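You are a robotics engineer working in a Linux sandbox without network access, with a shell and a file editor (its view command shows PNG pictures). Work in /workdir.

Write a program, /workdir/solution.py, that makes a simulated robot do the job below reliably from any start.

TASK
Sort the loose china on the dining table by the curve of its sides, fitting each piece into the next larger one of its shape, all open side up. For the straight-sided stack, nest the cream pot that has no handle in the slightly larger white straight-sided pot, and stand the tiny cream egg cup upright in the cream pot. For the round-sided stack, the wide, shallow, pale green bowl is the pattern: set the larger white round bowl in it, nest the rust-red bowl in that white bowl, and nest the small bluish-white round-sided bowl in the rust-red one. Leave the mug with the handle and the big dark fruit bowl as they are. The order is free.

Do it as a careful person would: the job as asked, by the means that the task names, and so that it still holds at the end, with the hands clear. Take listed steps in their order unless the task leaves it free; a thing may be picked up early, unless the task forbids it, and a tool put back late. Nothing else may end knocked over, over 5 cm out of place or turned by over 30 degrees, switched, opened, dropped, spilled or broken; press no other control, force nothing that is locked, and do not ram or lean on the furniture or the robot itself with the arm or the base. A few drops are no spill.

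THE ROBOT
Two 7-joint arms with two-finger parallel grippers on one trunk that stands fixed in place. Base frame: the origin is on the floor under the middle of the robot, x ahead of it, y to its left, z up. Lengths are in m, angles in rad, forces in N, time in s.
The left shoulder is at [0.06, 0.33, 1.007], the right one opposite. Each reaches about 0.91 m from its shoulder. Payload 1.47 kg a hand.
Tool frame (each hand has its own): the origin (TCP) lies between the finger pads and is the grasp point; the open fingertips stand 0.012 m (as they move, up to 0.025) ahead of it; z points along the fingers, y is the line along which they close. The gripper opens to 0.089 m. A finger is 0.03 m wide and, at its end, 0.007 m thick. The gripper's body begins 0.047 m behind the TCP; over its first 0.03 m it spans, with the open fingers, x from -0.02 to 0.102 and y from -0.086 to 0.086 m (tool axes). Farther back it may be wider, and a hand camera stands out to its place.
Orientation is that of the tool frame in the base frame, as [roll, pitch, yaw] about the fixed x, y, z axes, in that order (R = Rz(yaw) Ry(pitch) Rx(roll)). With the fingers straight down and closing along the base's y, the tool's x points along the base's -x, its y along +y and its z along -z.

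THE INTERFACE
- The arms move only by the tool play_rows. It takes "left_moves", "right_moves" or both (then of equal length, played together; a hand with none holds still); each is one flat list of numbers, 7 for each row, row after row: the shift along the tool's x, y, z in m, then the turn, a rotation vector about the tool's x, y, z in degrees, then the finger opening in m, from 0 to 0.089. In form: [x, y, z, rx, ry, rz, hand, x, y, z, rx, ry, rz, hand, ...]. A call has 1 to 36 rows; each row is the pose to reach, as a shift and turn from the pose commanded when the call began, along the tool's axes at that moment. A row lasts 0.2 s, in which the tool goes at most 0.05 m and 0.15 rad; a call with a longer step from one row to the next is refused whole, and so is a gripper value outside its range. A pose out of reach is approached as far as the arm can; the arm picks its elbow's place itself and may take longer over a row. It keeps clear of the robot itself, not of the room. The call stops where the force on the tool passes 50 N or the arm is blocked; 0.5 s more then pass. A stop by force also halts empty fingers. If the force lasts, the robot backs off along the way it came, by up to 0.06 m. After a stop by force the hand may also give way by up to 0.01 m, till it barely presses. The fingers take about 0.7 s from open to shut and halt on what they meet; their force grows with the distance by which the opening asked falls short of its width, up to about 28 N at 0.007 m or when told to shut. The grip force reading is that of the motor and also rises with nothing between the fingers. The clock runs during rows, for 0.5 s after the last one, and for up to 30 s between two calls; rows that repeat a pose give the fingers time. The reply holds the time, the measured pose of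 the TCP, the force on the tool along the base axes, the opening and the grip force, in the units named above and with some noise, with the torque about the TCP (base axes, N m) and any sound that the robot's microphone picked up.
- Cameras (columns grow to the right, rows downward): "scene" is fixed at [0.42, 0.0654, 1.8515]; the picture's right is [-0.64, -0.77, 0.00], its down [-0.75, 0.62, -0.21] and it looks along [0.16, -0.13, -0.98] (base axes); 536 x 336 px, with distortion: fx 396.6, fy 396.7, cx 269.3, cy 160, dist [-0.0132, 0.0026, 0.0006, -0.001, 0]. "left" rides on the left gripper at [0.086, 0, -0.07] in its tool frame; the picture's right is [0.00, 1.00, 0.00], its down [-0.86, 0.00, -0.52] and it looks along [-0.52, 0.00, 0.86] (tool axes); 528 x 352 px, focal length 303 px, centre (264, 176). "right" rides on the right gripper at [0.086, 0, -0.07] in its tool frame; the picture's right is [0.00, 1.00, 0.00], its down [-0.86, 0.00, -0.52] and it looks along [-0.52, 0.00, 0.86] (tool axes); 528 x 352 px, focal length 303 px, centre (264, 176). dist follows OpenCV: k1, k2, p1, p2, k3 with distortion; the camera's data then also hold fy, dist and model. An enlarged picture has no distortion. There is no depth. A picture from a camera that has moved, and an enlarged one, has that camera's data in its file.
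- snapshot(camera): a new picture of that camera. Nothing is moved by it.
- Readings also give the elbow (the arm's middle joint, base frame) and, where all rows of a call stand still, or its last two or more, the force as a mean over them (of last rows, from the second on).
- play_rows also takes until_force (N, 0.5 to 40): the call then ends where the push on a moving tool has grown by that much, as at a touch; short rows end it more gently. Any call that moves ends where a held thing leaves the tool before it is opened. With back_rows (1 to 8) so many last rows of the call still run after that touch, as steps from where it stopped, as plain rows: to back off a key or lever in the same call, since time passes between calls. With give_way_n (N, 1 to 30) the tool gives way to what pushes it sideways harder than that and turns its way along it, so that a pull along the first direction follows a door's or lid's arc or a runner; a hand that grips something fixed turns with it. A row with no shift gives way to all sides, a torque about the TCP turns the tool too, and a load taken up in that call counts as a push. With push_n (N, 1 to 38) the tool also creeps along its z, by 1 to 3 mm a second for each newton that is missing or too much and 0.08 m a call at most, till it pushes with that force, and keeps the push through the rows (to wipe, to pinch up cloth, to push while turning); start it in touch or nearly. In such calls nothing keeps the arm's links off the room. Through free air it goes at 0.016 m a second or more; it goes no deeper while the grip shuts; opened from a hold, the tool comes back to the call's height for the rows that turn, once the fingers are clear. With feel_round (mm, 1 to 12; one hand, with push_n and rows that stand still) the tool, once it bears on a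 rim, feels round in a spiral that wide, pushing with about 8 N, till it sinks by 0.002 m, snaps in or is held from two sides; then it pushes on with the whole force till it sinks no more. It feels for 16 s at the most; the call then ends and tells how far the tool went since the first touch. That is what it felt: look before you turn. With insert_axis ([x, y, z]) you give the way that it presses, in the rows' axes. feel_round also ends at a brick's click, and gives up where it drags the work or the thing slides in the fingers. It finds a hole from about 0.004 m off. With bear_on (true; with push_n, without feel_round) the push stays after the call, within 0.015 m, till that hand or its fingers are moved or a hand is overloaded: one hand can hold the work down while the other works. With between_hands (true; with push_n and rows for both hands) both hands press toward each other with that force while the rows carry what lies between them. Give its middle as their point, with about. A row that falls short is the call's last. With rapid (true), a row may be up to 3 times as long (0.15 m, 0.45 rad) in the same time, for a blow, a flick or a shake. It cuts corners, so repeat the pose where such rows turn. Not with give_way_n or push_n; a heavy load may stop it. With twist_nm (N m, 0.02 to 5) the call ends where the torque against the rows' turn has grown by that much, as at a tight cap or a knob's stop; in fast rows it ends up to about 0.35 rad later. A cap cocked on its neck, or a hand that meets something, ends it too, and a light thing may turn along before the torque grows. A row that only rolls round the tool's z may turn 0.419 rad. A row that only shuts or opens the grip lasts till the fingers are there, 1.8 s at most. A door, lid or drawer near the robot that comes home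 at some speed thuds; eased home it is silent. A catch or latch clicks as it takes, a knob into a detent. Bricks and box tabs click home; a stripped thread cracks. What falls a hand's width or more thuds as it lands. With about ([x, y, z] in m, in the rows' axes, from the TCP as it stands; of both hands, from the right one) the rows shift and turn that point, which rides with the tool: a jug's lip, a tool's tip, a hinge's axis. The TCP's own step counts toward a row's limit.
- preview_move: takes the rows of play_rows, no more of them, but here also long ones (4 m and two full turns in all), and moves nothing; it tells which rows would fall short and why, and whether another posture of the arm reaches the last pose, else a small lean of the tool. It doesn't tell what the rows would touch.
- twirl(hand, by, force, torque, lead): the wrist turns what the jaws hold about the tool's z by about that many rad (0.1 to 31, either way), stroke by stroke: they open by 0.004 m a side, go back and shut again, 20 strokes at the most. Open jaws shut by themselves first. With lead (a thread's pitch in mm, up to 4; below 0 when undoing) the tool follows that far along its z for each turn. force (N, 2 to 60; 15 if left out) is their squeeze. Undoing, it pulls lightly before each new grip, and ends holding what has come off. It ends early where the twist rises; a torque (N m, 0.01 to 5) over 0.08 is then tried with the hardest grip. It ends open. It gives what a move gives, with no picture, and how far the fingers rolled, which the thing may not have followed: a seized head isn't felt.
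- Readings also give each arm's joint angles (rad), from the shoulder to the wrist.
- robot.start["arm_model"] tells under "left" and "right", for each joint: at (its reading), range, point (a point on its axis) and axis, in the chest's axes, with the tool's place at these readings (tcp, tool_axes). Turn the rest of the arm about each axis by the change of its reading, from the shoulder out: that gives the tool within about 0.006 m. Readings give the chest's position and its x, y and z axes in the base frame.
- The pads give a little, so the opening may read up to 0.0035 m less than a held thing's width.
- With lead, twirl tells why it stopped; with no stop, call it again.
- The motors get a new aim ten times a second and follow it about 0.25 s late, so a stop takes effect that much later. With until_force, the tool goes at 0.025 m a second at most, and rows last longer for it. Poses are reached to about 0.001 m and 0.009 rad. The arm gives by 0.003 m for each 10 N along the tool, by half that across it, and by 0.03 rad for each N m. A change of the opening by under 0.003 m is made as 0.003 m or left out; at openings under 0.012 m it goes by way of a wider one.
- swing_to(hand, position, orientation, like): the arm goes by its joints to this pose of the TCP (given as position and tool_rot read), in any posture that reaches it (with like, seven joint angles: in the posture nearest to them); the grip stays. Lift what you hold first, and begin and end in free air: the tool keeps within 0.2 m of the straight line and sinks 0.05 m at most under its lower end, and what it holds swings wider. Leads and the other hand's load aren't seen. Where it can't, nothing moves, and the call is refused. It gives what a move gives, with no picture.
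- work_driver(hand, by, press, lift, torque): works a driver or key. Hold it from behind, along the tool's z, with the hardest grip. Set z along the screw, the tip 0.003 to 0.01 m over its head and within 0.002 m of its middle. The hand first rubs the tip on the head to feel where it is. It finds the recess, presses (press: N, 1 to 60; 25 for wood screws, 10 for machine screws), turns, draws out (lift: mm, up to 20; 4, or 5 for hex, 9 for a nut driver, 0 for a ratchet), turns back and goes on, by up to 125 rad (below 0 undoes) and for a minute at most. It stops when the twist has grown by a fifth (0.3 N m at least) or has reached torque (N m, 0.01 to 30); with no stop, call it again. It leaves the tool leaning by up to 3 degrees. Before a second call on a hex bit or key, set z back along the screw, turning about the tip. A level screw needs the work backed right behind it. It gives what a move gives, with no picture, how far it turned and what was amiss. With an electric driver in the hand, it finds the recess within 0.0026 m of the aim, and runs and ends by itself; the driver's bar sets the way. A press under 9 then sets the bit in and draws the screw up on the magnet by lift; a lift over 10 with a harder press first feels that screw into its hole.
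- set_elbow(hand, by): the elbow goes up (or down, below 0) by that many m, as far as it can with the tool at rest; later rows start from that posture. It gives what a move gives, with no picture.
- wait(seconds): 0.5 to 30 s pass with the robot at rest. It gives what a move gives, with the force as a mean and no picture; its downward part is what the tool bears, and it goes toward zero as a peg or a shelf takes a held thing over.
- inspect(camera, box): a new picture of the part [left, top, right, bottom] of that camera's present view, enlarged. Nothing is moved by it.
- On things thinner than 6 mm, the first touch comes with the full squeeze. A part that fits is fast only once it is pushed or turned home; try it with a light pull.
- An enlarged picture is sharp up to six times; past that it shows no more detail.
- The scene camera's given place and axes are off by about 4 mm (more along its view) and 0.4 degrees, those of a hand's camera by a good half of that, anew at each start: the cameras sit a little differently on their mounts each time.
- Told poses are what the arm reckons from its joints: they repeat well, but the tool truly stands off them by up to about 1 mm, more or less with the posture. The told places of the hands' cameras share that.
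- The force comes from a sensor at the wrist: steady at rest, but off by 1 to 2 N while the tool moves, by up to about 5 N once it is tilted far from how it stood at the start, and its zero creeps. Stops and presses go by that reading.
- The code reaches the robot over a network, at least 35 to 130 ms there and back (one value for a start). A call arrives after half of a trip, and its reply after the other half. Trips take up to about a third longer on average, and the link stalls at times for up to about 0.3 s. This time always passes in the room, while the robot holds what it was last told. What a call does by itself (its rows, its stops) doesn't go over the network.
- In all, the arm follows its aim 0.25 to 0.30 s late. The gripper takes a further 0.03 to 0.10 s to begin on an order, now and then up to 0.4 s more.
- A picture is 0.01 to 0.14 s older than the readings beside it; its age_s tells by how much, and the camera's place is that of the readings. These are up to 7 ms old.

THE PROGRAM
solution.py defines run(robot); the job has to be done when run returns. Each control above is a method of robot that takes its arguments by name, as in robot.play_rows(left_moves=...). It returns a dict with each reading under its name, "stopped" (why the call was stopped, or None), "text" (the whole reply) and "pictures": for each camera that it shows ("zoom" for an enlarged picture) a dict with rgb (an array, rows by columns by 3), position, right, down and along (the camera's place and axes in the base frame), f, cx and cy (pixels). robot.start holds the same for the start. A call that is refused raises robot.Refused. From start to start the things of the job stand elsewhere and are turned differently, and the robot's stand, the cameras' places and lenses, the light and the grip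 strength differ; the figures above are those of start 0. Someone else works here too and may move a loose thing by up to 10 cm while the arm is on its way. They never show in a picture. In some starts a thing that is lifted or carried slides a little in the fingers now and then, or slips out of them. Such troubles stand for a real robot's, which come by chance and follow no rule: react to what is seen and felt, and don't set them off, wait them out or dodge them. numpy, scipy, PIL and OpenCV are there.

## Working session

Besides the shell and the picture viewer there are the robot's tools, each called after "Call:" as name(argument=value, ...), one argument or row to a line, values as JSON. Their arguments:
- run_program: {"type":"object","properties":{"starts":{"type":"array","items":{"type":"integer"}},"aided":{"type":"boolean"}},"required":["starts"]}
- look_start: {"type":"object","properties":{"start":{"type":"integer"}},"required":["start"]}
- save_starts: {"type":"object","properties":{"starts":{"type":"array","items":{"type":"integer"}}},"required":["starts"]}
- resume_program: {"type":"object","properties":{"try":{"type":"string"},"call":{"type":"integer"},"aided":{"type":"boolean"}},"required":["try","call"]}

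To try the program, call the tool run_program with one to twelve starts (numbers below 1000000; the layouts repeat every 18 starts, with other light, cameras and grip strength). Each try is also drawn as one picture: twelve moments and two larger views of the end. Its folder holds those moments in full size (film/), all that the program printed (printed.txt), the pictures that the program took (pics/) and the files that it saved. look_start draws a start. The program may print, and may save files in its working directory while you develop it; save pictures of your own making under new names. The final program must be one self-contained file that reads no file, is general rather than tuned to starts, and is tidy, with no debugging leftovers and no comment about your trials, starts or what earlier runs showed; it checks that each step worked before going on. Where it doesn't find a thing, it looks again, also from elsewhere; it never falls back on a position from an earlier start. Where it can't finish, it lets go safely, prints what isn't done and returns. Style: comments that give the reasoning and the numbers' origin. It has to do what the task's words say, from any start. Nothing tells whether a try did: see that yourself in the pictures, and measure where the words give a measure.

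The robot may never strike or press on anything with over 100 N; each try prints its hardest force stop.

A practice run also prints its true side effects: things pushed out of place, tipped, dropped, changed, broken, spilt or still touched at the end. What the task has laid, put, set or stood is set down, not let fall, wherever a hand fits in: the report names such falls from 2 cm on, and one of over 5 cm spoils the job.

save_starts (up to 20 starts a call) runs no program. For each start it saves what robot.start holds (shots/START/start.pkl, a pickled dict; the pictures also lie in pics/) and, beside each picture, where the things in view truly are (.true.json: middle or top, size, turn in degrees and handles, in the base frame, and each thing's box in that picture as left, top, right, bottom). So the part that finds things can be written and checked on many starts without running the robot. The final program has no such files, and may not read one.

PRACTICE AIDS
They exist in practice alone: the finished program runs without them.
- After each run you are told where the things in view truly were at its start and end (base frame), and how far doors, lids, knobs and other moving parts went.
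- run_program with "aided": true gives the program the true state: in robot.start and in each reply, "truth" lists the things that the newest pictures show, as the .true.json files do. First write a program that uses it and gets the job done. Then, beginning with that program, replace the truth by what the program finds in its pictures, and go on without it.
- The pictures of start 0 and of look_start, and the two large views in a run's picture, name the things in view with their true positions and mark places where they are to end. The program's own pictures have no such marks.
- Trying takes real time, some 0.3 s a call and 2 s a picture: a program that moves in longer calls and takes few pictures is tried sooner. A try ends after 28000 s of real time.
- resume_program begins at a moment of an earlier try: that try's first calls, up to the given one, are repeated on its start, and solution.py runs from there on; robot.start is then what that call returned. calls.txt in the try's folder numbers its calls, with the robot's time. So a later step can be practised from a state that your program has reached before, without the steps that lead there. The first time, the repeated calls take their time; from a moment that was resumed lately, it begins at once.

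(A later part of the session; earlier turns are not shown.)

View /workdir/runs/024_start300/film.png

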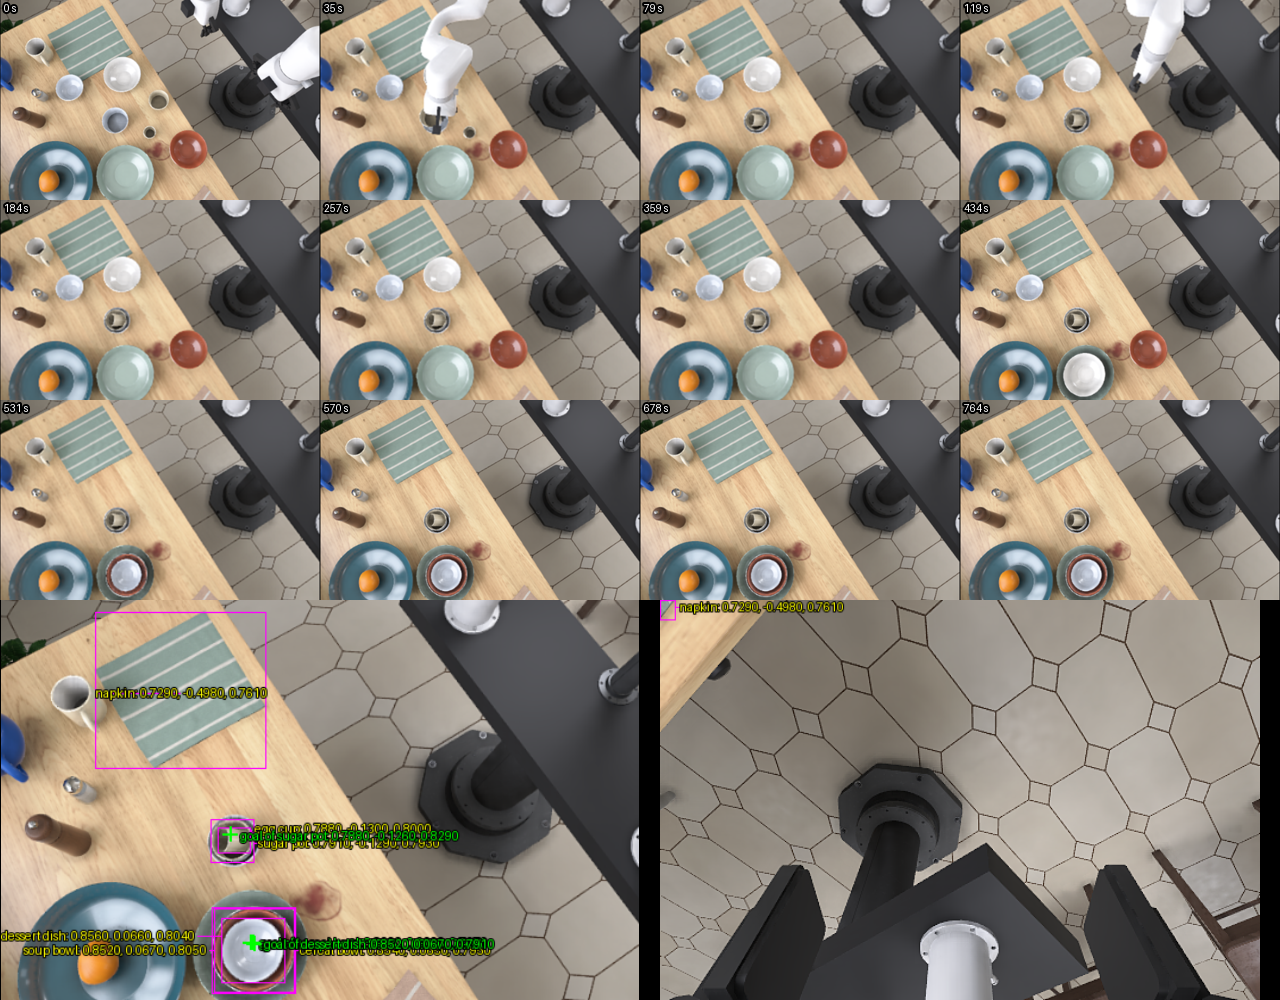

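View /workdir/runs/024_start308/film.png

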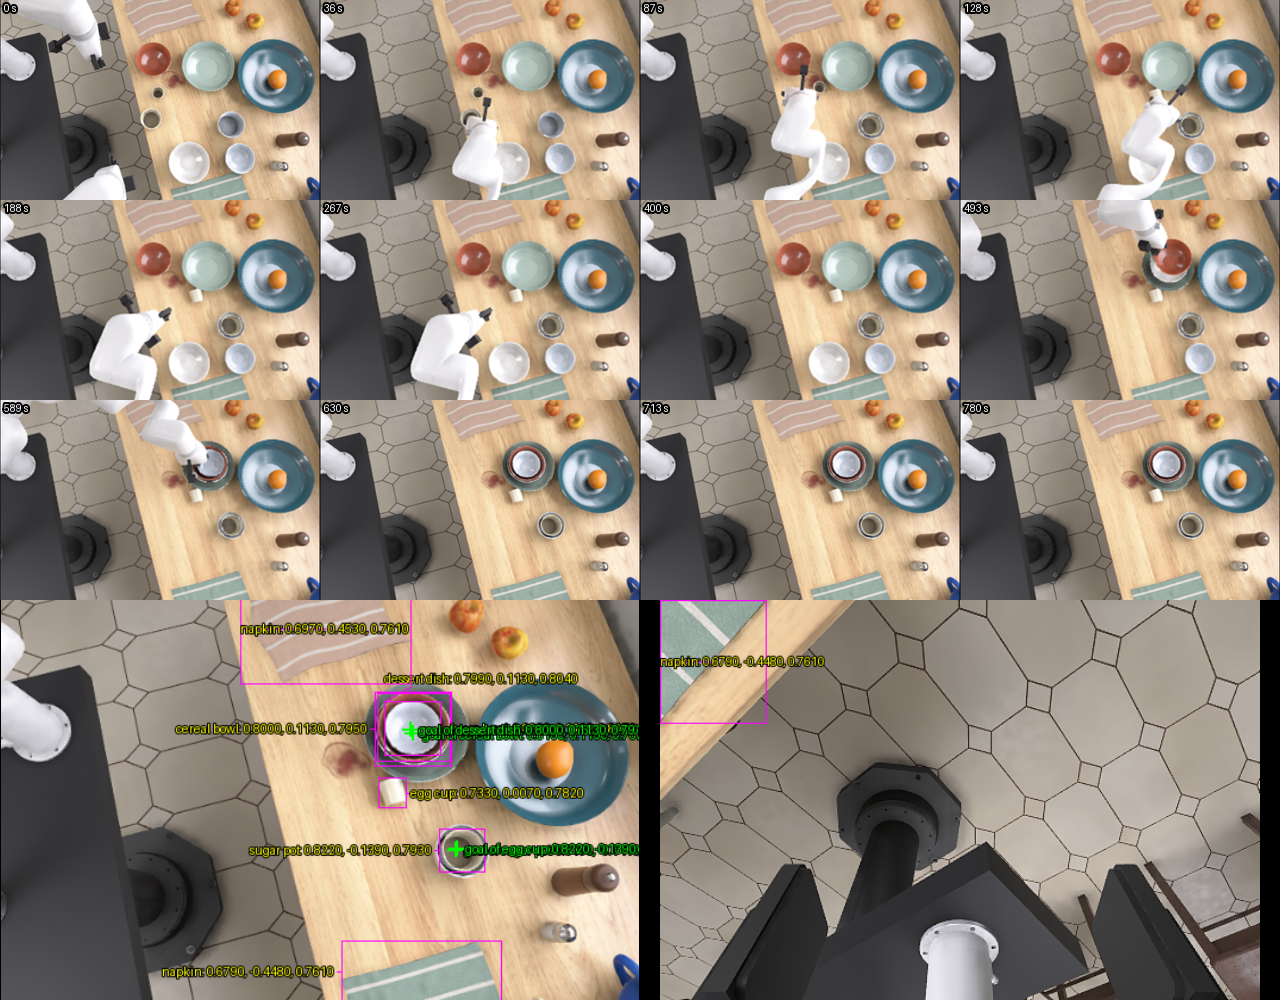

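```bash
cd /workdir && cp solution.py /tmp/solution_024.py && sed -n 1,420p solution.py
```

```text
"""Nests the loose china on the table into a straight-sided and a round-sided stack.

Every piece is known by the circle of its rim. The fixed camera finds the pieces; a hand's
camera measures each one again just before it is gripped, while it is held and after it is
let go. A piece is pinched by its wall, carried low and lowered by feel. Whatever does not go
as expected ends that attempt safely, and the next one is planned from a new look at the table.
"""
from collections import Counter
from copy import copy
from dataclasses import dataclass

import cv2
import numpy as np
from scipy.spatial.transform import Rotation

UP = np.array([0.0, 0.0, 1.0])
TABLE = 0.76    # the dining table's height


class Trouble(Exception):
    """An attempt did not go as planned; the message says how."""


# ---------------------------------------------------------------------------- the china

@dataclass(frozen=True)
class Kind:
    """A piece of china. Sizes are measured off its outline from above and from the side."""
    name: str
    radius: float   # of the rim's outer edge
    height: float
    floor: float    # height of the inner floor, on which the next smaller piece stands
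    base: float     # radius of that floor
    lean: float     # of the upper wall from the vertical, degrees
    depth: float    # how far down the wall the fingers pinch it
    aside: float    # how far off its host's middle it is set, to make room for the outer finger


EGG_CUP = Kind("egg cup", 0.024, 0.048, 0.005, 0.017, 4, 0.015, 0.003)
CREAM_POT = Kind("cream pot", 0.040, 0.055, 0.005, 0.031, 6, 0.012, 0.003)
WHITE_POT = Kind("white pot", 0.050, 0.060, 0.005, 0.039, 6, 0.012, 0)
SMALL_BOWL = Kind("small bluish-white bowl", 0.055, 0.046, 0.007, 0.022, 15, 0.013, 0.005)
RED_BOWL = Kind("rust-red bowl", 0.070, 0.061, 0.007, 0.028, 15, 0.016, 0)
WHITE_BOWL = Kind("white bowl", 0.075, 0.056, 0.007, 0.031, 18, 0.020, 0)
GREEN_BOWL = Kind("pale green bowl", 0.105, 0.047, 0.007, 0.047, 30, 0.020, 0)
STACKS = ((WHITE_POT, CREAM_POT, EGG_CUP), (GREEN_BOWL, WHITE_BOWL, RED_BOWL, SMALL_BOWL))
HOSTS = {kind: stack[:rank] for stack in STACKS for rank, kind in enumerate(stack)}
WALL = 0.0036       # thickness of every piece at its rim
BEVEL = 0.0015      # the rim's two edges lie this much under its crest


@dataclass(frozen=True)
class Piece:
    """Where a piece is: the middle of its rim and the way in which it opens."""
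    kind: Kind
    centre: np.ndarray
    axis: np.ndarray

    @property
    def tilt(self):
        return np.degrees(np.arccos(np.clip(self.axis[2], -1, 1)))

    @property
    def foot(self):
        return self.centre - self.kind.height * self.axis

    def shifted(self, by):
        return Piece(self.kind, self.centre + by, self.axis)

    def seat(self, kind):
        """Where a piece of that kind is when it stands in the middle of this one."""
        return Piece(kind, self.foot + (self.kind.floor + kind.height) * self.axis, self.axis)

    def sits_in(self, host):
        """Whether it stands in the host, level and right down, as nearly as a picture tells.

        One picture gives a rim's place to 3 mm, its height to 8 mm and its tilt to a few degrees.
        """
        seat = host.seat(self.kind).centre
        return (apart(self.centre, seat) < host.kind.radius - self.kind.radius + 0.003
                and self.tilt < 9 and abs(self.centre[2] - seat[2]) < 0.008)

    @property
    def stands(self):
        """Whether it stands on the table or a napkin, as nearly as a picture tells."""
        return self.kind.radius * np.radians(self.tilt) < 0.004 and self.foot[2] < TABLE + 0.008

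    def touches(self, others):
        """Whether it is within a finger's breadth of another piece, so that it may lean on it."""
        return any(apart(self.centre, other.centre) < self.kind.radius + other.kind.radius + 0.012
                   for other in others)

    def rim(self):
        """Points round the rim."""
        return self.centre + self.kind.radius * spokes(self.axis, 24)[0]

    def hull(self):
        """Points on the outside: round the rim, the belly and the foot."""
        kind, out = self.kind, spokes(self.axis, 24)[0]
        belly = kind.radius - kind.height / 2 * np.tan(np.radians(kind.lean))
        rings = ((0, kind.radius), (0.5, belly), (1, kind.base + WALL))
        return np.vstack([self.centre - share * kind.height * self.axis + radius * out
                          for share, radius in rings])

    def wall_distance(self, points):
        """How far points are from the wall, taken as a cone through the rim."""
        offset = points - self.centre
        height = offset @ self.axis
        radius = np.linalg.norm(offset - height[..., None] * self.axis, axis=-1)
        flat = np.stack([radius - self.kind.radius + WALL / 2, height], -1)
        lean = np.radians(self.kind.lean)
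        down = np.array([-np.sin(lean), -np.cos(lean)])
        nearest = np.clip(flat @ down, 0, self.kind.height)[..., None] * down
        return np.linalg.norm(flat - nearest, axis=-1) - WALL / 2


def standing(kind, point):
    """A piece that stands upright on the table at that place."""
    return Piece(kind, np.array([point[0], point[1], TABLE + kind.height]), UP)


def nested(kind, point):
    """A piece that stands at that place in all the larger ones of its stack."""
    return standing(kind, point).shifted(sum(host.floor for host in HOSTS[kind]) * UP)


def upright(piece, height):
    """The piece set level, with its rim at that height."""
    return Piece(piece.kind, np.r_[piece.centre[:2], height], UP)


def apart(first, second):
    """The horizontal distance between two points."""
    return np.linalg.norm((first - second)[..., :2], axis=-1)


def unit(v):
    return v / np.linalg.norm(v, axis=-1, keepdims=True)


def level(azimuth):
    """Horizontal unit vectors."""
    return np.stack([np.cos(azimuth), np.sin(azimuth), np.zeros_like(azimuth)], -1)


def spokes(axes, count):
    """For each axis: unit vectors from it to `count` points round it, and the tangents there."""
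    axes = axes[..., None, :]
    first = unit(np.cross(axes, [0.6, 0.64, 0.48]))    # any direction that no axis takes
    second = np.cross(axes, first)
    angle = np.linspace(0, 2 * np.pi, count, endpoint=False)[:, None]
    return (np.cos(angle) * first + np.sin(angle) * second,
            np.cos(angle) * second - np.sin(angle) * first)


# ---------------------------------------------------------------------------- pictures

class View:
    """A picture and its camera, whose place may be known better than it is told."""

    def __init__(self, picture, origin=None):
        self.origin = np.asarray(picture["position"] if origin is None else origin, float)
        self.axes = np.array([picture[k] for k in ("right", "down", "along")], float)
        self.focal = np.array([picture["f"], picture.get("fy", picture["f"])])
        self.middle = np.array([picture["cx"], picture["cy"]]) - 0.5   # as array indices
        self.dist = picture.get("dist")
        self.rgb = np.asarray(picture["rgb"], np.float32)
        smooth = cv2.GaussianBlur(self.rgb, (0, 0), 0.8)    # against the sensor's grain
        du, dv = (cv2.Sobel(smooth, -1, *order, scale=1 / 8) for order in ((1, 0), (0, 1)))
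        # Gradient products over all three colours: cream on wood differs in hue alone.
        # The fourth layer is 1 where the picture counts, 0 where something stands in front.
        self.layers = np.dstack([(du * du).mean(2), (du * dv).mean(2), (dv * dv).mean(2),
                                 np.ones(self.rgb.shape[:2], np.float32)])
        # Red over green is about 1.0 on white china, 1.2 on the wood and 1.8 on the red bowl.
        self.redness = np.clip(((smooth[..., 0] + 4) / (smooth[..., 1] + 4) - 1.15) / 0.25, 0, 1)

    def project(self, points):
        local = (points - self.origin) @ self.axes.T
        flat = local[..., :2] / np.maximum(local[..., 2:], 0.005)
        if self.dist is not None:
            k1, k2, p1, p2, k3 = self.dist
            x, y = flat[..., 0], flat[..., 1]
            r2 = x * x + y * y
            radial = 1 + r2 * (k1 + r2 * (k2 + r2 * k3))
            flat = np.stack([x * radial + 2 * p1 * x * y + p2 * (r2 + 2 * x * x),
                             y * radial + p1 * (r2 + 2 * y * y) + 2 * p2 * x * y], -1)
        return flat * self.focal + self.middle

    @staticmethod
    def sample(image, pixels):
        """The image's values at rows of pixels; 0 outside it."""
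        grid = pixels.reshape(-1, pixels.shape[-2], 2).astype(np.float32)
        values = cv2.remap(image, grid, None, cv2.INTER_LINEAR)
        return values.reshape(pixels.shape[:-1] + image.shape[2:])

    def hide(self, points):
        """Leaves out what lies behind the convex body with these corners."""
        mask = np.zeros(self.rgb.shape[:2], np.uint8)
        outline = cv2.convexHull(np.int32(np.clip(self.project(points), -4000, 4000)))
        cv2.fillConvexPoly(mask, outline, 1)
        self.layers[cv2.dilate(mask, np.ones((5, 5), np.uint8)) > 0] = 0

    def blurred(self, sigma):
        """The view with its edges spread out, so that a rough guess already scores."""
        view = copy(self)
        view.layers = cv2.GaussianBlur(self.layers, (0, 0), sigma)
        return view

    def edge(self, pixels, direction):
        """How surely (0 to 1) an edge runs through the pixels that way, and if they count."""
        uu, uv, vv, counts = np.moveaxis(self.sample(self.layers, pixels), -1, 0)
        a, b = direction[..., 0], direction[..., 1]
        along = np.sqrt(np.maximum(uu * a * a + 2 * uv * a * b + vv * b * b, 0))
        across = np.sqrt(np.maximum(uu + vv - along * along, 0))
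        # 6 grey levels a pixel is about three times what the wood's grain gives.
        return np.maximum(across - along, 0) / (across + 6), counts

    def rim_score(self, kind, centres, axes, count=72):
        """How well rims at these places match the picture, and what share of each is in view."""
        out, tangent = spokes(axes, count)
        centres, axes = centres[..., None, :], axes[..., None, :]
        outer = centres + kind.radius * out - BEVEL * axes
        pixels = self.project(outer)
        direction = unit(self.project(outer + 1e-4 * tangent) - pixels + 1e-9)
        score, counts = self.edge(pixels, direction)
        # The crest and the inner edge are fainter, but they tell which edge is the outer one.
        crest = self.project(outer - WALL / 2 * out + BEVEL * axes)
        inner = self.project(outer - WALL * out)
        fainter = np.maximum(self.edge(crest, direction)[0], self.edge(inner, direction)[0])
        score = (0.55 * score + 0.45 * fainter) * counts
        if kind is RED_BOWL:    # nested, it has a much brighter rim 5 mm outside its own
            score *= 0.35 + 0.8 * self.sample(self.redness, crest)
        seen = counts.mean(-1)
        return score.mean(-1) / np.maximum(seen, 0.25), seen    # a short arc proves little


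def best_fit(score, start, spread, rounds=14, count=160):
    """Climbs from `start` to the parameters with the best score (cross-entropy method)."""
    random = np.random.default_rng(0)
    mean, cov = np.array(start, float), np.diag(np.square(spread))
    best = (-np.inf, mean)
    for _ in range(rounds):
        trials = random.multivariate_normal(mean, cov, count, method="eigh")
        trials[0] = best[1]
        scores = score(trials)
        order = np.argsort(-scores)[:count // 8]
        best = (scores[order[0]], trials[order[0]])
        steps = trials[order] - mean
        mean, cov = trials[order].mean(0), 0.3 * cov + 0.7 * steps.T @ steps / len(steps)
    return best


def fit_rim(view, guess, sideways, lengthways, tilt):
    """The piece near `guess` that fits the picture best, its score and its share in view.

    The three spreads say how far off the guess may well be: across its axis and along it (m)
    and in tilt (degrees). They are the width of the search and of a mild pull toward the guess.
    """
    kind = guess.kind
    frame = np.vstack([spokes(guess.axis, 4)[0][:2], guess.axis])
    spread = np.array([sideways, sideways, lengthways, np.radians(tilt), np.radians(tilt)])

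    def place(q):
        return guess.centre + q[..., :3] @ frame, unit(guess.axis + q[..., 3:] @ frame[:2])

    def score(q, count=72):
        return view.rim_score(kind, *place(q), count)[0] - 0.006 * np.square(q / spread).sum(-1)

    # An edge is only about 3 pixels wide, so seeds come from a grid of half that pitch.
    pitch = 1.5 * np.linalg.norm(guess.centre - view.origin) / view.focal[0]
    pitch = max(pitch, sideways / 10)
    steps = np.arange(-2.2 * sideways, 2.2 * sideways + pitch / 2, pitch)
    heights = lengthways * np.array([-1.0, 0.0, 1.0] if lengthways > 0.002 else [0.0])
    grid = np.stack(np.meshgrid(steps, steps, heights, [0.0], [0.0]), -1).reshape(-1, 5)
    scores, fits = score(grid, 36), []
    for _ in range(3):
        seed = grid[np.argmax(scores)]
        fits.append(best_fit(score, seed, np.r_[[1.5 * pitch] * 2, 0.6 * spread[2:]]))
        scores[np.linalg.norm(grid[:, :2] - seed[:2], axis=1) < 3 * pitch] = -1
    piece = Piece(kind, *place(max(fits, key=lambda fit: fit[0])[1]))
    return (piece, *view.rim_score(kind, piece.centre, piece.axis))


def search_rim(views, guess, others):
    """Seeks a piece that may have slid away or come to lean on another. Returns it and its score.

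    One view leaves open whether an edge is the rim's outer one or the inner one of a nearer rim,
    and which way an ellipse is tilted. Two views from places apart settle both.
    """
    kind, random, count = guess.kind, np.random.default_rng(0), 300000
    tilt = np.radians(60) * random.random((count, 1))
    axes = np.sin(tilt) * level(random.uniform(0, 2 * np.pi, count)) + np.cos(tilt) * UP
    centres = guess.centre + random.normal(0, 0.04, (count, 3))
    # Its lowest point, on the foot or the rim, rests on the table or up to 4 cm high on a wall.
    drop = np.maximum(kind.height * np.cos(tilt) + kind.base * np.sin(tilt),
                      kind.radius * np.sin(tilt))
    scale = np.repeat([1, kind.radius], 3)      # how far each parameter moves the rim
    centres[:, 2:] = TABLE + drop + 0.04 * random.random((count, 1))

    def score(views, q, count=48):
        values = []
        for view in views:      # a rim half hidden or seen edge-on would match any stretch of edge
            value, seen = view.rim_score(kind, q[:, :3], unit(q[:, 3:]), count)
            facing = (unit(q[:, 3:]) * unit(view.origin - q[:, :3])).sum(1)
            values.append(value * np.minimum(seen / 0.6, 1) * np.clip(facing / 0.4, 0, 1))
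        return (np.min(values, 0) * 2 + np.max(values, 0)) / 3

    def climb(views, start, reach):
        return best_fit(lambda q: score(views, q), start, reach / scale, 10)

    coarse = [view.blurred(3) for view in views]
    guesses = np.hstack([centres, axes])
    scores = np.hstack([score(coarse, part, 16) for part in np.split(guesses, 60)])
    fits = [(guess, 0)]
    for _ in range(20):
        seed = guesses[np.argmax(scores)]
        scores[np.linalg.norm((guesses - seed) * scale, axis=1) < 0.015] = -1
        value, q = climb(views, climb(coarse, seed, 0.004)[1], 0.0015)
        piece = Piece(kind, q[:3], unit(q[3:]))
        if piece.hull()[:, 2].min() < TABLE - 0.008:
            continue
        if piece.stands:
            fits.append((upright(piece, piece.centre[2]), value))
        elif piece.touches(others):     # else it would have nothing to rest on
            fits.append((piece, value))
    return max(fits, key=lambda fit: fit[1])


# Straight stretches of a wide-open finger's outline as its own camera sees them, in the tool
# frame with y counted from the pad: the tip, the plate's back, the pad's far side and its end.
# Each has the direction that leads off the finger.
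FINGER_OUTLINE = np.array([
    [(0.0151, 0.0020, 0.0109), (0.0151, 0.0069, 0.0109), (0, 0, 1)],
    [(0.0151, 0.0079, 0.0094), (0.0151, 0.0079, 0.0019), (0, 1, 0)],
    [(-0.0151, 0.0006, 0.0084), (-0.0151, 0.0006, -0.0106), (0, -1, 0)],
    [(0.0121, 0.0006, 0.0114), (-0.0121, 0.0006, 0.0114), (0, -1, 0)]])


def camera_mount(picture, position, rotation, opening):
    """Where a hand's camera truly sits in the tool frame, judged by the wide-open fingers."""
    view = View(picture)
    grey = cv2.GaussianBlur(view.rgb.mean(2), (0, 0), 1.0)
    points, normals = [], []
    for mirror in ([1, 1, 1], [1, -1, 1]):
        for first, last, off in FINGER_OUTLINE:
            line = (np.linspace(first, last, 8) + [0, opening / 2, 0]) * mirror
            line = position + line @ rotation.T
            pixels = view.project(line)
            normal = unit((pixels[-1] - pixels[0])[::-1] * [1, -1])
            outside = view.project(line[0] + 0.001 * rotation @ (off * mirror)) - pixels[0]
            points.extend(line)
            normals.extend([normal * np.sign(normal @ outside)] * len(line))
    points, normals = np.array(points), 1.2 * np.array(normals)

    def contrast(shifts):
        pixels = view.project(points - (shifts @ rotation.T)[:, None])
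        rise = view.sample(grey, pixels + normals) - view.sample(grey, pixels - normals)
        return np.sqrt(np.maximum(rise, 0)).mean(1)

    steps = np.arange(-0.008, 0.0081, 0.0008)   # the mounts scatter by 2 mm; four times that
    grid = np.stack(np.meshgrid(steps, steps, steps), -1).reshape(-1, 3)
    value, shift = best_fit(contrast, grid[np.argmax(contrast(grid))], [0.0006] * 3)
    told = (view.origin - position) @ rotation
    return told + shift if value > 5 else told      # dark fingers on a light ground give 7 to 10


class TopView:
    """The fixed camera's picture, redrawn as a map of the level plane at one height."""
    PITCH = 0.0025                  # about one pixel of that camera on the table
    CORNER = np.array([0.25, -0.9])  # with SIZE: all that either arm can reach ahead
    SIZE = (360, 720)

    def __init__(self, view, height):
        self.view, self.height = view, height
        cells = np.stack(np.meshgrid(*map(np.arange, self.SIZE), indexing="ij"), -1)
        self.points = np.dstack([self.CORNER + cells * self.PITCH, np.full(self.SIZE, height)])
        self.pixels = view.project(self.points)
        self.rgb = view.sample(view.rgb, self.pixels)

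    def rings(self, kinds, count=32):
        """For each kind, the places that look most like a rim of its size, with their scores."""
        totals = {kind: 0.0 for kind in kinds}
        for angle in np.linspace(0, np.pi, count // 2, endpoint=False):
            ahead = self.view.project(self.points + 1e-4 * level(angle + np.pi / 2))
            edges = self.view.edge(self.pixels, unit(ahead - self.pixels))[0].astype(np.float32)
            for kind in kinds:
                for side in (1, -1):
                    # At this scale the rim's edges merge; the inner is the stronger on pots.
                    pair = []
                    for radius in (kind.radius, kind.radius - WALL):
                        dx, dy = side * radius / self.PITCH * level(angle)[:2]
                        pair.append(cv2.warpAffine(edges, np.array([[1, 0, -dy], [0, 1, -dx]]),
                                                   self.SIZE[::-1]))
                    totals[kind] += (np.maximum(*pair) + np.add(*pair) / 2) / 2 / count
        found = {}
        for kind, total in totals.items():
            peaks = np.argwhere((total == cv2.dilate(total, np.ones((9, 9)))) & (total > 0.2))
            peaks = sorted(map(tuple, peaks), key=lambda peak: -total[peak])[:15]
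            found[kind] = [(total[peak], self.points[peak]) for peak in peaks]
        return found


def along_ray(view, point, height):
    """The point at that height which the camera sees in the same place."""
    ray = point - view.origin
    return view.origin + ray * (height - view.origin[2]) / ray[..., 2:]


def tone(rgb):
    """Brightness, redness (over green) and blueness (over green) as logarithms."""
    r, g, b = np.moveaxis(np.log(np.asarray(rgb) + 4), -1, 0)
    return np.stack([g, r - g, b - g], -1)


def tones(view, piece):
    """The tone of a piece's inner wall and of its floor."""
    kind, out = piece.kind, spokes(piece.axis, 24)[0]
    # The wall is read on the half that faces the camera, 6 and 12 mm under the rim.
    facing = out[np.argsort(out @ (view.origin - piece.centre))[:12]]
    wall = [piece.centre - depth * piece.axis
```

```bash
cd /workdir && sed -n 420,830p solution.py
```

```text
    wall = [piece.centre - depth * piece.axis
            + (kind.radius - WALL - depth * np.tan(np.radians(kind.lean))) * facing
            for depth in (0.006, 0.012)]
    # On a slanting view the near wall hides part of the floor, so look a little farther.
    middle = piece.foot + kind.floor * piece.axis
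    middle = 0.7 * middle + 0.3 * along_ray(view, piece.centre, middle[2])
    floor = [middle + kind.base * share * out for share in (0.2, 0.4)]
    return np.array([tone(np.median(view.sample(view.rgb, view.project(np.vstack(part))), 0))
                     for part in (wall, floor)])


# ---------------------------------------------------------------------------- the survey

# Tones of the inner wall and the floor relative to the wood, which cancels light and colour cast.
TONES = {WHITE_POT: [[0.05, -0.12, 0.21], [-0.20, -0.14, 0.23]],
         CREAM_POT: [[0.10, -0.05, 0.05], [-0.53, -0.01, -0.01]],
         EGG_CUP: [[-0.31, -0.02, 0.01], [-1.04, -0.01, -0.01]],
         GREEN_BOWL: [[-0.08, -0.21, 0.12], [0.11, -0.20, 0.13]],
         WHITE_BOWL: [[0.26, -0.10, 0.17], [0.25, -0.10, 0.16]],
         RED_BOWL: [[-0.66, 0.53, -0.14], [-0.70, 0.47, -0.05]],
         SMALL_BOWL: [[0.11, -0.14, 0.23], [0.13, -0.14, 0.23]]}
TONE_SCATTER = np.array([[0.12, 0.04, 0.04], [0.16, 0.04, 0.04]])
LIKELY = 0.3    # for a rim's score less its misfit in tone; wood grain stays under this
ASTRAY = 0.18   # a piece may be moved by 0.1 m, and one that slips may skid on by a bowl's radius


class Survey:
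    """What one picture of the table shows: the pieces that are open to view, and bare wood."""

    def __init__(self, robot, camera, view, heights, known):
        """`heights` has the kinds to look for, with the heights at which their rims should be.

        A piece that is `known` is sought only as far round as it can have been moved or fallen.
        """
        self.view = view
        top = TopView(view, TABLE + 0.053)      # the loose rims lie within 8 mm of this height
        ahead = (abs(top.points[..., 0] - 0.75) < 0.2) & (abs(top.points[..., 1]) < 0.35)
        self.wood = tone(np.median(top.rgb[ahead & top.rgb.any(2)], 0))
        zooms, rated = [], []
        for kind, rings in top.rings(list(heights)).items():
            guesses = [(score, Piece(kind, along_ray(view, point, heights[kind]), UP))
                       for score, point in rings]
            guesses = sorted(((score - self.off_tone(guess), guess) for score, guess in guesses
                              if apart(guess.centre, known.get(kind, guess).centre) < ASTRAY),
                             key=lambda pair: -pair[0])
            for value, guess in guesses[:3]:
                if value < LIKELY:
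                    break
                zoom = next((z for place, z in zooms if apart(place, guess.centre) < 0.03), None)
                if zoom is None:
                    zoom = self.enlarge(robot, camera, guess)
                    zooms.append((guess.centre, zoom))
                piece, score, _ = fit_rim(zoom, guess, 0.003, 0.002, 1)
                rated.append((score - self.off_tone(piece), piece))
        self.pieces = {}
        for value, piece in sorted(rated, key=lambda pair: -pair[0]):
            taken = any(apart(piece.centre, other.centre) < max(piece.kind.radius, kind.radius)
                        for kind, other in self.pieces.items())
            if value > LIKELY and piece.kind not in self.pieces and not taken:
                self.pieces[piece.kind] = piece

    def off_tone(self, piece):
        """What a piece's colour takes off its rim's score."""
        miss = tones(self.view, piece) - self.wood - TONES[piece.kind]
        return 0.04 * np.linalg.norm(miss / TONE_SCATTER)

    def enlarge(self, robot, camera, piece):
        """A view of the piece with a margin, at about 0.5 mm a pixel for the small ones."""
        scale = self.view.focal[0] / np.linalg.norm(piece.centre - self.view.origin)
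        half = scale * max(0.085, piece.kind.radius + 0.03) * np.array([1.6, 1])
        middle, size = self.view.project(piece.centre), self.view.rgb.shape[1::-1]
        box = np.r_[np.maximum(middle - half, 0), np.minimum(middle + half, size)]
        picture = robot.inspect(camera=camera, box=[int(side) for side in box])["pictures"]["zoom"]
        return View(picture, self.view.origin)

    def bare(self, points):
        """Whether the camera sees wood, lit or shaded, through these points: nothing is there."""
        seen = tone(self.view.sample(self.view.rgb, self.view.project(points))) - self.wood
        return (abs(seen[..., 0] + 0.15) < 0.5) & (abs(seen[..., 1:]) < 0.1).all(-1)


class Table:
    """What is known of the table and of the china on it."""

    def __init__(self):
        self.pieces = {}        # each as it was last seen
        self.survey = None      # the fixed camera's last
        self.front = np.inf     # the top reaches at least this near the robot: a piece stood there

    def take(self, survey):
        self.survey = survey
        self.pieces.update(survey.pieces)

    def note(self, piece):
        """Takes in a piece that a hand's camera has measured."""
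        survey = self.survey
        rough = survey.pieces.pop(piece.kind, None)
        if rough and apart(rough.centre, piece.centre) < 0.03 and piece.tilt < 5:
            # The fixed camera errs by up to 2 cm, but by much the same all over the table.
            error = (piece.centre - rough.centre) * [1, 1, 0]
            survey.view.origin = survey.view.origin + error
            survey.pieces = {kind: other.shifted(error) for kind, other in survey.pieces.items()}
            self.take(survey)
        self.pieces[piece.kind] = piece
        self.front = min(self.front, piece.foot[0] - piece.kind.base)

    def others(self, kind):
        return [piece for piece in self.pieces.values() if piece.kind is not kind]

    def cluttered(self, points):
        """Whether something other than the china may be at these points."""
        china = [apart(along_ray(self.survey.view, points, piece.centre[2]), piece.centre)
                 < piece.kind.radius + 0.02 for piece in self.pieces.values()]
        return ~(self.survey.bare(points) | np.any(china, 0))


# ---------------------------------------------------------------------------- the arms

WIDE = 0.089    # the gripper's full opening
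TIP = 0.024     # nearly shut fingertips stand this far ahead of the TCP


@dataclass(frozen=True)
class Pose:
    """The TCP's position and the tool's axes (as columns) in the base frame."""
    position: np.ndarray
    rotation: np.ndarray

    @property
    def heading(self):
        """The azimuth of the side on which the hand's camera stands out."""
        return np.arctan2(self.rotation[1, 0], self.rotation[0, 0])

    def shifted(self, by):
        return Pose(self.position + by, self.rotation)

    def place(self, points):
        """Points of the tool frame in the base frame."""
        return self.position + points @ self.rotation.T

    def carrying(self, held):
        """A piece of the tool frame in the base frame."""
        return Piece(held.kind, self.place(held.centre), self.rotation @ held.axis)

    def holding(self, piece):
        """A piece of the base frame in the tool frame."""
        return Piece(piece.kind, (piece.centre - self.position) @ self.rotation,
                     piece.axis @ self.rotation)


def leaning(heading, lean=0.0):
    """Tool axes with the camera toward `heading` and the fingers leaning that way from plumb."""
    return Rotation.from_euler("xyz", [np.pi, -lean, heading]).as_matrix()


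def blend(start, goal, shares, about):
    """Poses between two others, with the tool-frame point `about` on a straight line.

    The heading never passes the robot's own side, where the last joint has its stop.
    """
    ends = [Rotation.from_matrix(leaning(p.heading).T @ p.rotation) for p in (start, goal)]
    turn = (ends[0].inv() * ends[1]).as_rotvec()
    poses = []
    for share in shares:
        rotation = (leaning(start.heading + share * (goal.heading - start.heading))
                    @ (ends[0] * Rotation.from_rotvec(share * turn)).as_matrix())
        point = (1 - share) * start.place(about) + share * goal.place(about)
        poses.append(Pose(point - rotation @ about, rotation))
    return poses


def finger_corners(opening, side):
    """The corners of one finger (tool frame): 7 mm thick at its tip, 20 mm at the knuckle."""
    tip = np.interp(opening, [0.035, 0.05, 0.07, WIDE], [TIP, 0.022, 0.018, 0.012])
    outline = ((0, tip), (0.008, tip), (0, tip - 0.045), (0.02, tip - 0.045))
    return np.array([(x, side * (opening / 2 + y), z) for x in (-0.016, 0.016) for y, z in outline])


class Arm:
    """One arm with its gripper and camera."""

    def __init__(self, robot, name):
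        self.robot, self.name = robot, name
        self.sign = 1 if name == "left" else -1
        self.shoulder = np.array([0.06, self.sign * 0.33, 1.007])
        self.reply = robot.start
        self.asked = WIDE
        self.parked = False
        self.mount = camera_mount(robot.start["pictures"][name], self.pose.position,
                                  self.pose.rotation, self.reading("opening"))

    def reading(self, what):
        return self.reply[f"{self.name}_{what}"]

    @property
    def pose(self):
        return Pose(np.array(self.reading("position")),
                    Rotation.from_euler("xyz", self.reading("tool_rot")).as_matrix())

    def holds(self):
        """Whether a wall is between the shut fingers: it reads 4 mm or more, air reads 0."""
        if self.asked == 0 and self.reading("finger_force") < 15:   # still shutting, or giving way
            self.grip(0)
        return self.asked == 0 and self.reading("opening") > 0.002

    def bearing(self, point):
        return np.arctan2(*(point - self.shoulder)[1::-1])

    def strain(self, pose):
        """How awkward a pose is for the arm: 0 if easy, about 1 near a limit, inf beyond it.

        The lengths come from robot.start["arm_model"]. The wrist lies 0.247 m behind the TCP
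        and 0.076 m off the tool's axis, toward the shoulder. The upper arm is 0.298 m long, and
        the forearm 0.351 m, with its axis 0.22 rad under the line from the elbow to the wrist.
        """
        along = pose.rotation[:, 2]
        way = pose.position - 0.247 * along - self.shoulder
        way -= 0.076 * unit(way - (way @ along) * along)
        span = np.linalg.norm(way)
        if not 0.2 < span < 0.64:
            return np.inf
        dip = np.arccos((span ** 2 + 0.351 ** 2 - 0.298 ** 2) / (2 * span * 0.351)) + 0.22
        bend = np.arccos(along @ way / span) - dip
        if bend < 0.2:      # past straight, the wrist flips over and the arm loses its reach
            return np.inf
        # Levelling a piece that droops in the fingers can take another 0.02 m of the span.
        return max(0, span - 0.6) / 0.04 + max(0, span - 0.62) / 0.01 + max(0, 0.5 - bend) / 0.3

    def look(self):
        """A new picture from the hand's camera, with the fingers left out."""
        pose = self.pose
        picture = self.robot.snapshot(camera=self.name)["pictures"][self.name]
        view = View(picture, pose.place(self.mount))
        for side in (1, -1):
            view.hide(pose.place(finger_corners(self.reading("opening"), side)))
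        return view

    def rows(self, poses):
        """The poses as the robot's rows. These count from the measured pose, not the commanded
        one, which takes out the arm's sag under a load."""
        start, rows = self.pose, []
        for pose in poses:
            turn = Rotation.from_matrix(start.rotation.T @ pose.rotation)
            rows += [*(pose.position - start.position) @ start.rotation,
                     *turn.as_rotvec(degrees=True), self.asked]
        return {f"{self.name}_moves": [float(number) for number in rows]}

    def can_pass(self, stations):
        """Whether the joints can take the tool from here through all these poses."""
        poses = blend(self.pose, stations[0], np.linspace(0.2, 0.8, 4), np.zeros(3)) + stations
        return "fall short" not in self.robot.preview_move(**self.rows(poses))["text"]

    def follow(self, poses, slack=0.008, **options):
        """Goes through the poses, one a row. Returns why it was stopped, if it was."""
        self.parked = False
        for first in range(0, len(poses), 24):      # 24 rows make less than half a turn
            part = poses[first:first + 24]
            self.reply = self.robot.play_rows(**self.rows(part), **options)
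            if self.reply["stopped"]:
                return self.reply["stopped"]
            if np.linalg.norm(self.pose.position - part[-1].position) > slack:
                raise Trouble(f"the {self.name} arm falls short of its aim")
        return None

    def line(self, goal, step, about=np.zeros(3)):
        """The rows of a straight move, each at most `step` m and 0.12 rad long."""
        probes = blend(self.pose, goal, np.linspace(0, 1, 9), about)
        need = max(max(np.linalg.norm(b.position - a.position) / step,
                       Rotation.from_matrix(a.rotation.T @ b.rotation).magnitude() / 0.12)
                   for a, b in zip(probes, probes[1:]))
        count = max(1, int(np.ceil(8 * need)))
        return blend(self.pose, goal, np.arange(1, count + 1) / count, about)

    def go(self, poses, **options):
        """A move through free air."""
        stopped = self.follow(poses, **options)
        if stopped:
            raise Trouble(f"the {self.name} arm was {stopped}")

    def move(self, goal, opening=None, step=0.035):
        if opening is not None:
            self.asked = opening
        self.go(self.line(goal, step))

    def withdraw(self, goal):
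        """A slow move away from the china, as far toward the goal as the arm reaches."""
        self.go(self.line(goal, 0.012), slack=np.inf)

    def feel(self, goal, force):
        """A slow move that ends at a touch. Returns whether something stopped it."""
        return self.follow(self.line(goal, 0.004), until_force=force) is not None

    def grip(self, opening):
        self.asked = opening
        self.reply = self.robot.play_rows(**{f"{self.name}_moves": [0, 0, 0, 0, 0, 0, opening]})

    def park(self):
        """Goes beside the table, out of the fixed camera's way and the other arm's.

        The swing also sets the posture. With the elbow out and the second joint positive, the
        arm can stretch to any part of the table without its first joint meeting a stop.
        """
        if self.parked:
            return
        position = np.array([0.38, self.sign * 0.58, 1.03])
        rotation = leaning(self.bearing(position))
        try:
            self.reply = self.robot.swing_to(
                hand=self.name, position=position.tolist(),
                orientation=Rotation.from_matrix(rotation).as_euler("xyz").tolist(),
                like=[-2.2, 0.5, 1.6, 2.0, -0.5, 1.3, 0.2])
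        except self.robot.Refused:      # the swing would stray too far; rows keep the posture
            self.move(Pose(position, rotation))
        if self.reply["stopped"]:
            raise Trouble(f"the {self.name} arm was {self.reply['stopped']}")
        self.parked = True


# ---------------------------------------------------------------------------- planning

STANDOFF = 0.085    # from this far back along the wall the camera sees a piece's whole rim
HEADINGS = np.radians(np.arange(-110, 111, 10))     # what the wrist allows about the arm's bearing
# The gripper's body and camera (tool frame), with the fingers' links as they stand when shut.
BODY = np.array([(x, y, z) for x in (-0.02, 0.04, 0.102) for y in (-0.06, 0, 0.06)
                 for z in (-0.047, -0.1)] + [(0, -0.055, -0.033), (0, 0.055, -0.033)])
CLEAR = 0.022       # under a carried piece's foot; a slide in the fingers takes up to half of it
PINCH_OPENING = 0.024   # puts the inner finger in the middle of the egg cup, the tightest place


@dataclass(frozen=True)
class Pinch:
    """A grip on a piece's wall, with one finger inside and one outside.

    The piece lies toward `side` (+1 or -1) of the tool's y axis. The fingers lie flat on the wall
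    and may `slant` along it (rad), which lets the wrist stay nearer to the shoulder.
    """
    kind: Kind
    side: int
    slant: float

    @property
    def down(self):
        """The way down the wall, in the tool frame."""
        return np.array([-np.sin(self.slant), 0, np.cos(self.slant)])

    def backed(self, pose, by=STANDOFF):
        """The pose drawn back up the wall."""
        return pose.shifted(-by * pose.rotation @ self.down)

    @property
    def held(self):
        """The piece in the tool frame."""
        kind, lean = self.kind, np.radians(self.kind.lean)
        inward = np.array([0, self.side, 0])
        axis = np.sin(lean) * inward - np.cos(lean) * self.down
        out = -np.cos(lean) * inward - np.sin(lean) * self.down
        # The outer pad touches with its middle, the inner with its edges, 15 mm to each side.
        outer = 0.985 * kind.radius     # the walls are faceted; this is their mean radius
        radius = (outer + np.sqrt((outer - WALL) ** 2 - 0.015 ** 2)) / 2
        depth = kind.depth - 0.008 * np.sin(self.slant)     # a slanting finger's corner dips
        return Piece(kind, np.array([0, 0, TIP]) - radius * out - depth * self.down, axis)

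    def slid(self, pose):
        """Rim middles and axes that the piece can take by sliding, drooping and swinging."""
        held, pivot = self.held, np.array([0, 0, TIP]) - self.kind.depth * self.down
        slide, droop, swing = np.random.default_rng(0).uniform(-1, 1, (3, 3000, 1))
        along_wall = np.cross([0, 1, 0], self.down)
        turns = Rotation.from_rotvec(0.35 * droop * along_wall + 0.25 * swing * [0, 1, 0])
        slides = self.kind.depth * abs(slide) * self.down
        centres = pivot + slides + turns.apply(held.centre - pivot)
        return pose.place(centres), turns.apply(held.axis) @ pose.rotation.T


def pose_for(held, piece, heading):
    """The tool pose, with the camera toward `heading`, that puts a held piece where `piece` is."""
    def frame(axis, ahead):
        across = unit(np.cross(axis, ahead))
        return np.column_stack([np.cross(across, axis), across, axis])

    rotation = frame(piece.axis, level(heading)) @ frame(held.axis, np.array([1.0, 0, 0])).T
    return Pose(piece.centre - rotation @ held.centre, rotation)


def awkwardness(arm, pinch, piece, heading, others, table):
    """What speaks against holding a piece at that place with that heading; inf if it can't be."""
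    pose = pose_for(pinch.held, piece, heading)
    lifted = pose_for(pinch.held, upright(piece, piece.centre[2] + STANDOFF), heading)
    strain = max(arm.strain(p) for p in (pose, pinch.backed(pose), lifted))
    if strain == np.inf:
        return np.inf
    finger = finger_corners(PINCH_OPENING, -pinch.side)
    points = pose.place(np.vstack([finger, finger * [0, 1, 1], BODY]))
    room = np.min([other.wall_distance(points) for other in others] + [points[:, 2] - TABLE])
    if room < -0.002:       # more than the error of these outlines
        return np.inf
    return (strain + 3 * max(0, 1 - room / 0.02) + 2 * table.cluttered(pose.place(BODY)).mean()
            + 0.2 * abs(heading - arm.bearing(piece.centre)))


@dataclass(frozen=True)
class Plan:
    """Which arm takes a piece how, and with which headings it picks it up and sets it down."""
    arm: Arm
    pinch: Pinch
    pick: float
    put: float
    cost: float

    @property
    def grip(self):
        return self.pinch.kind, self.arm, self.pinch.side
```

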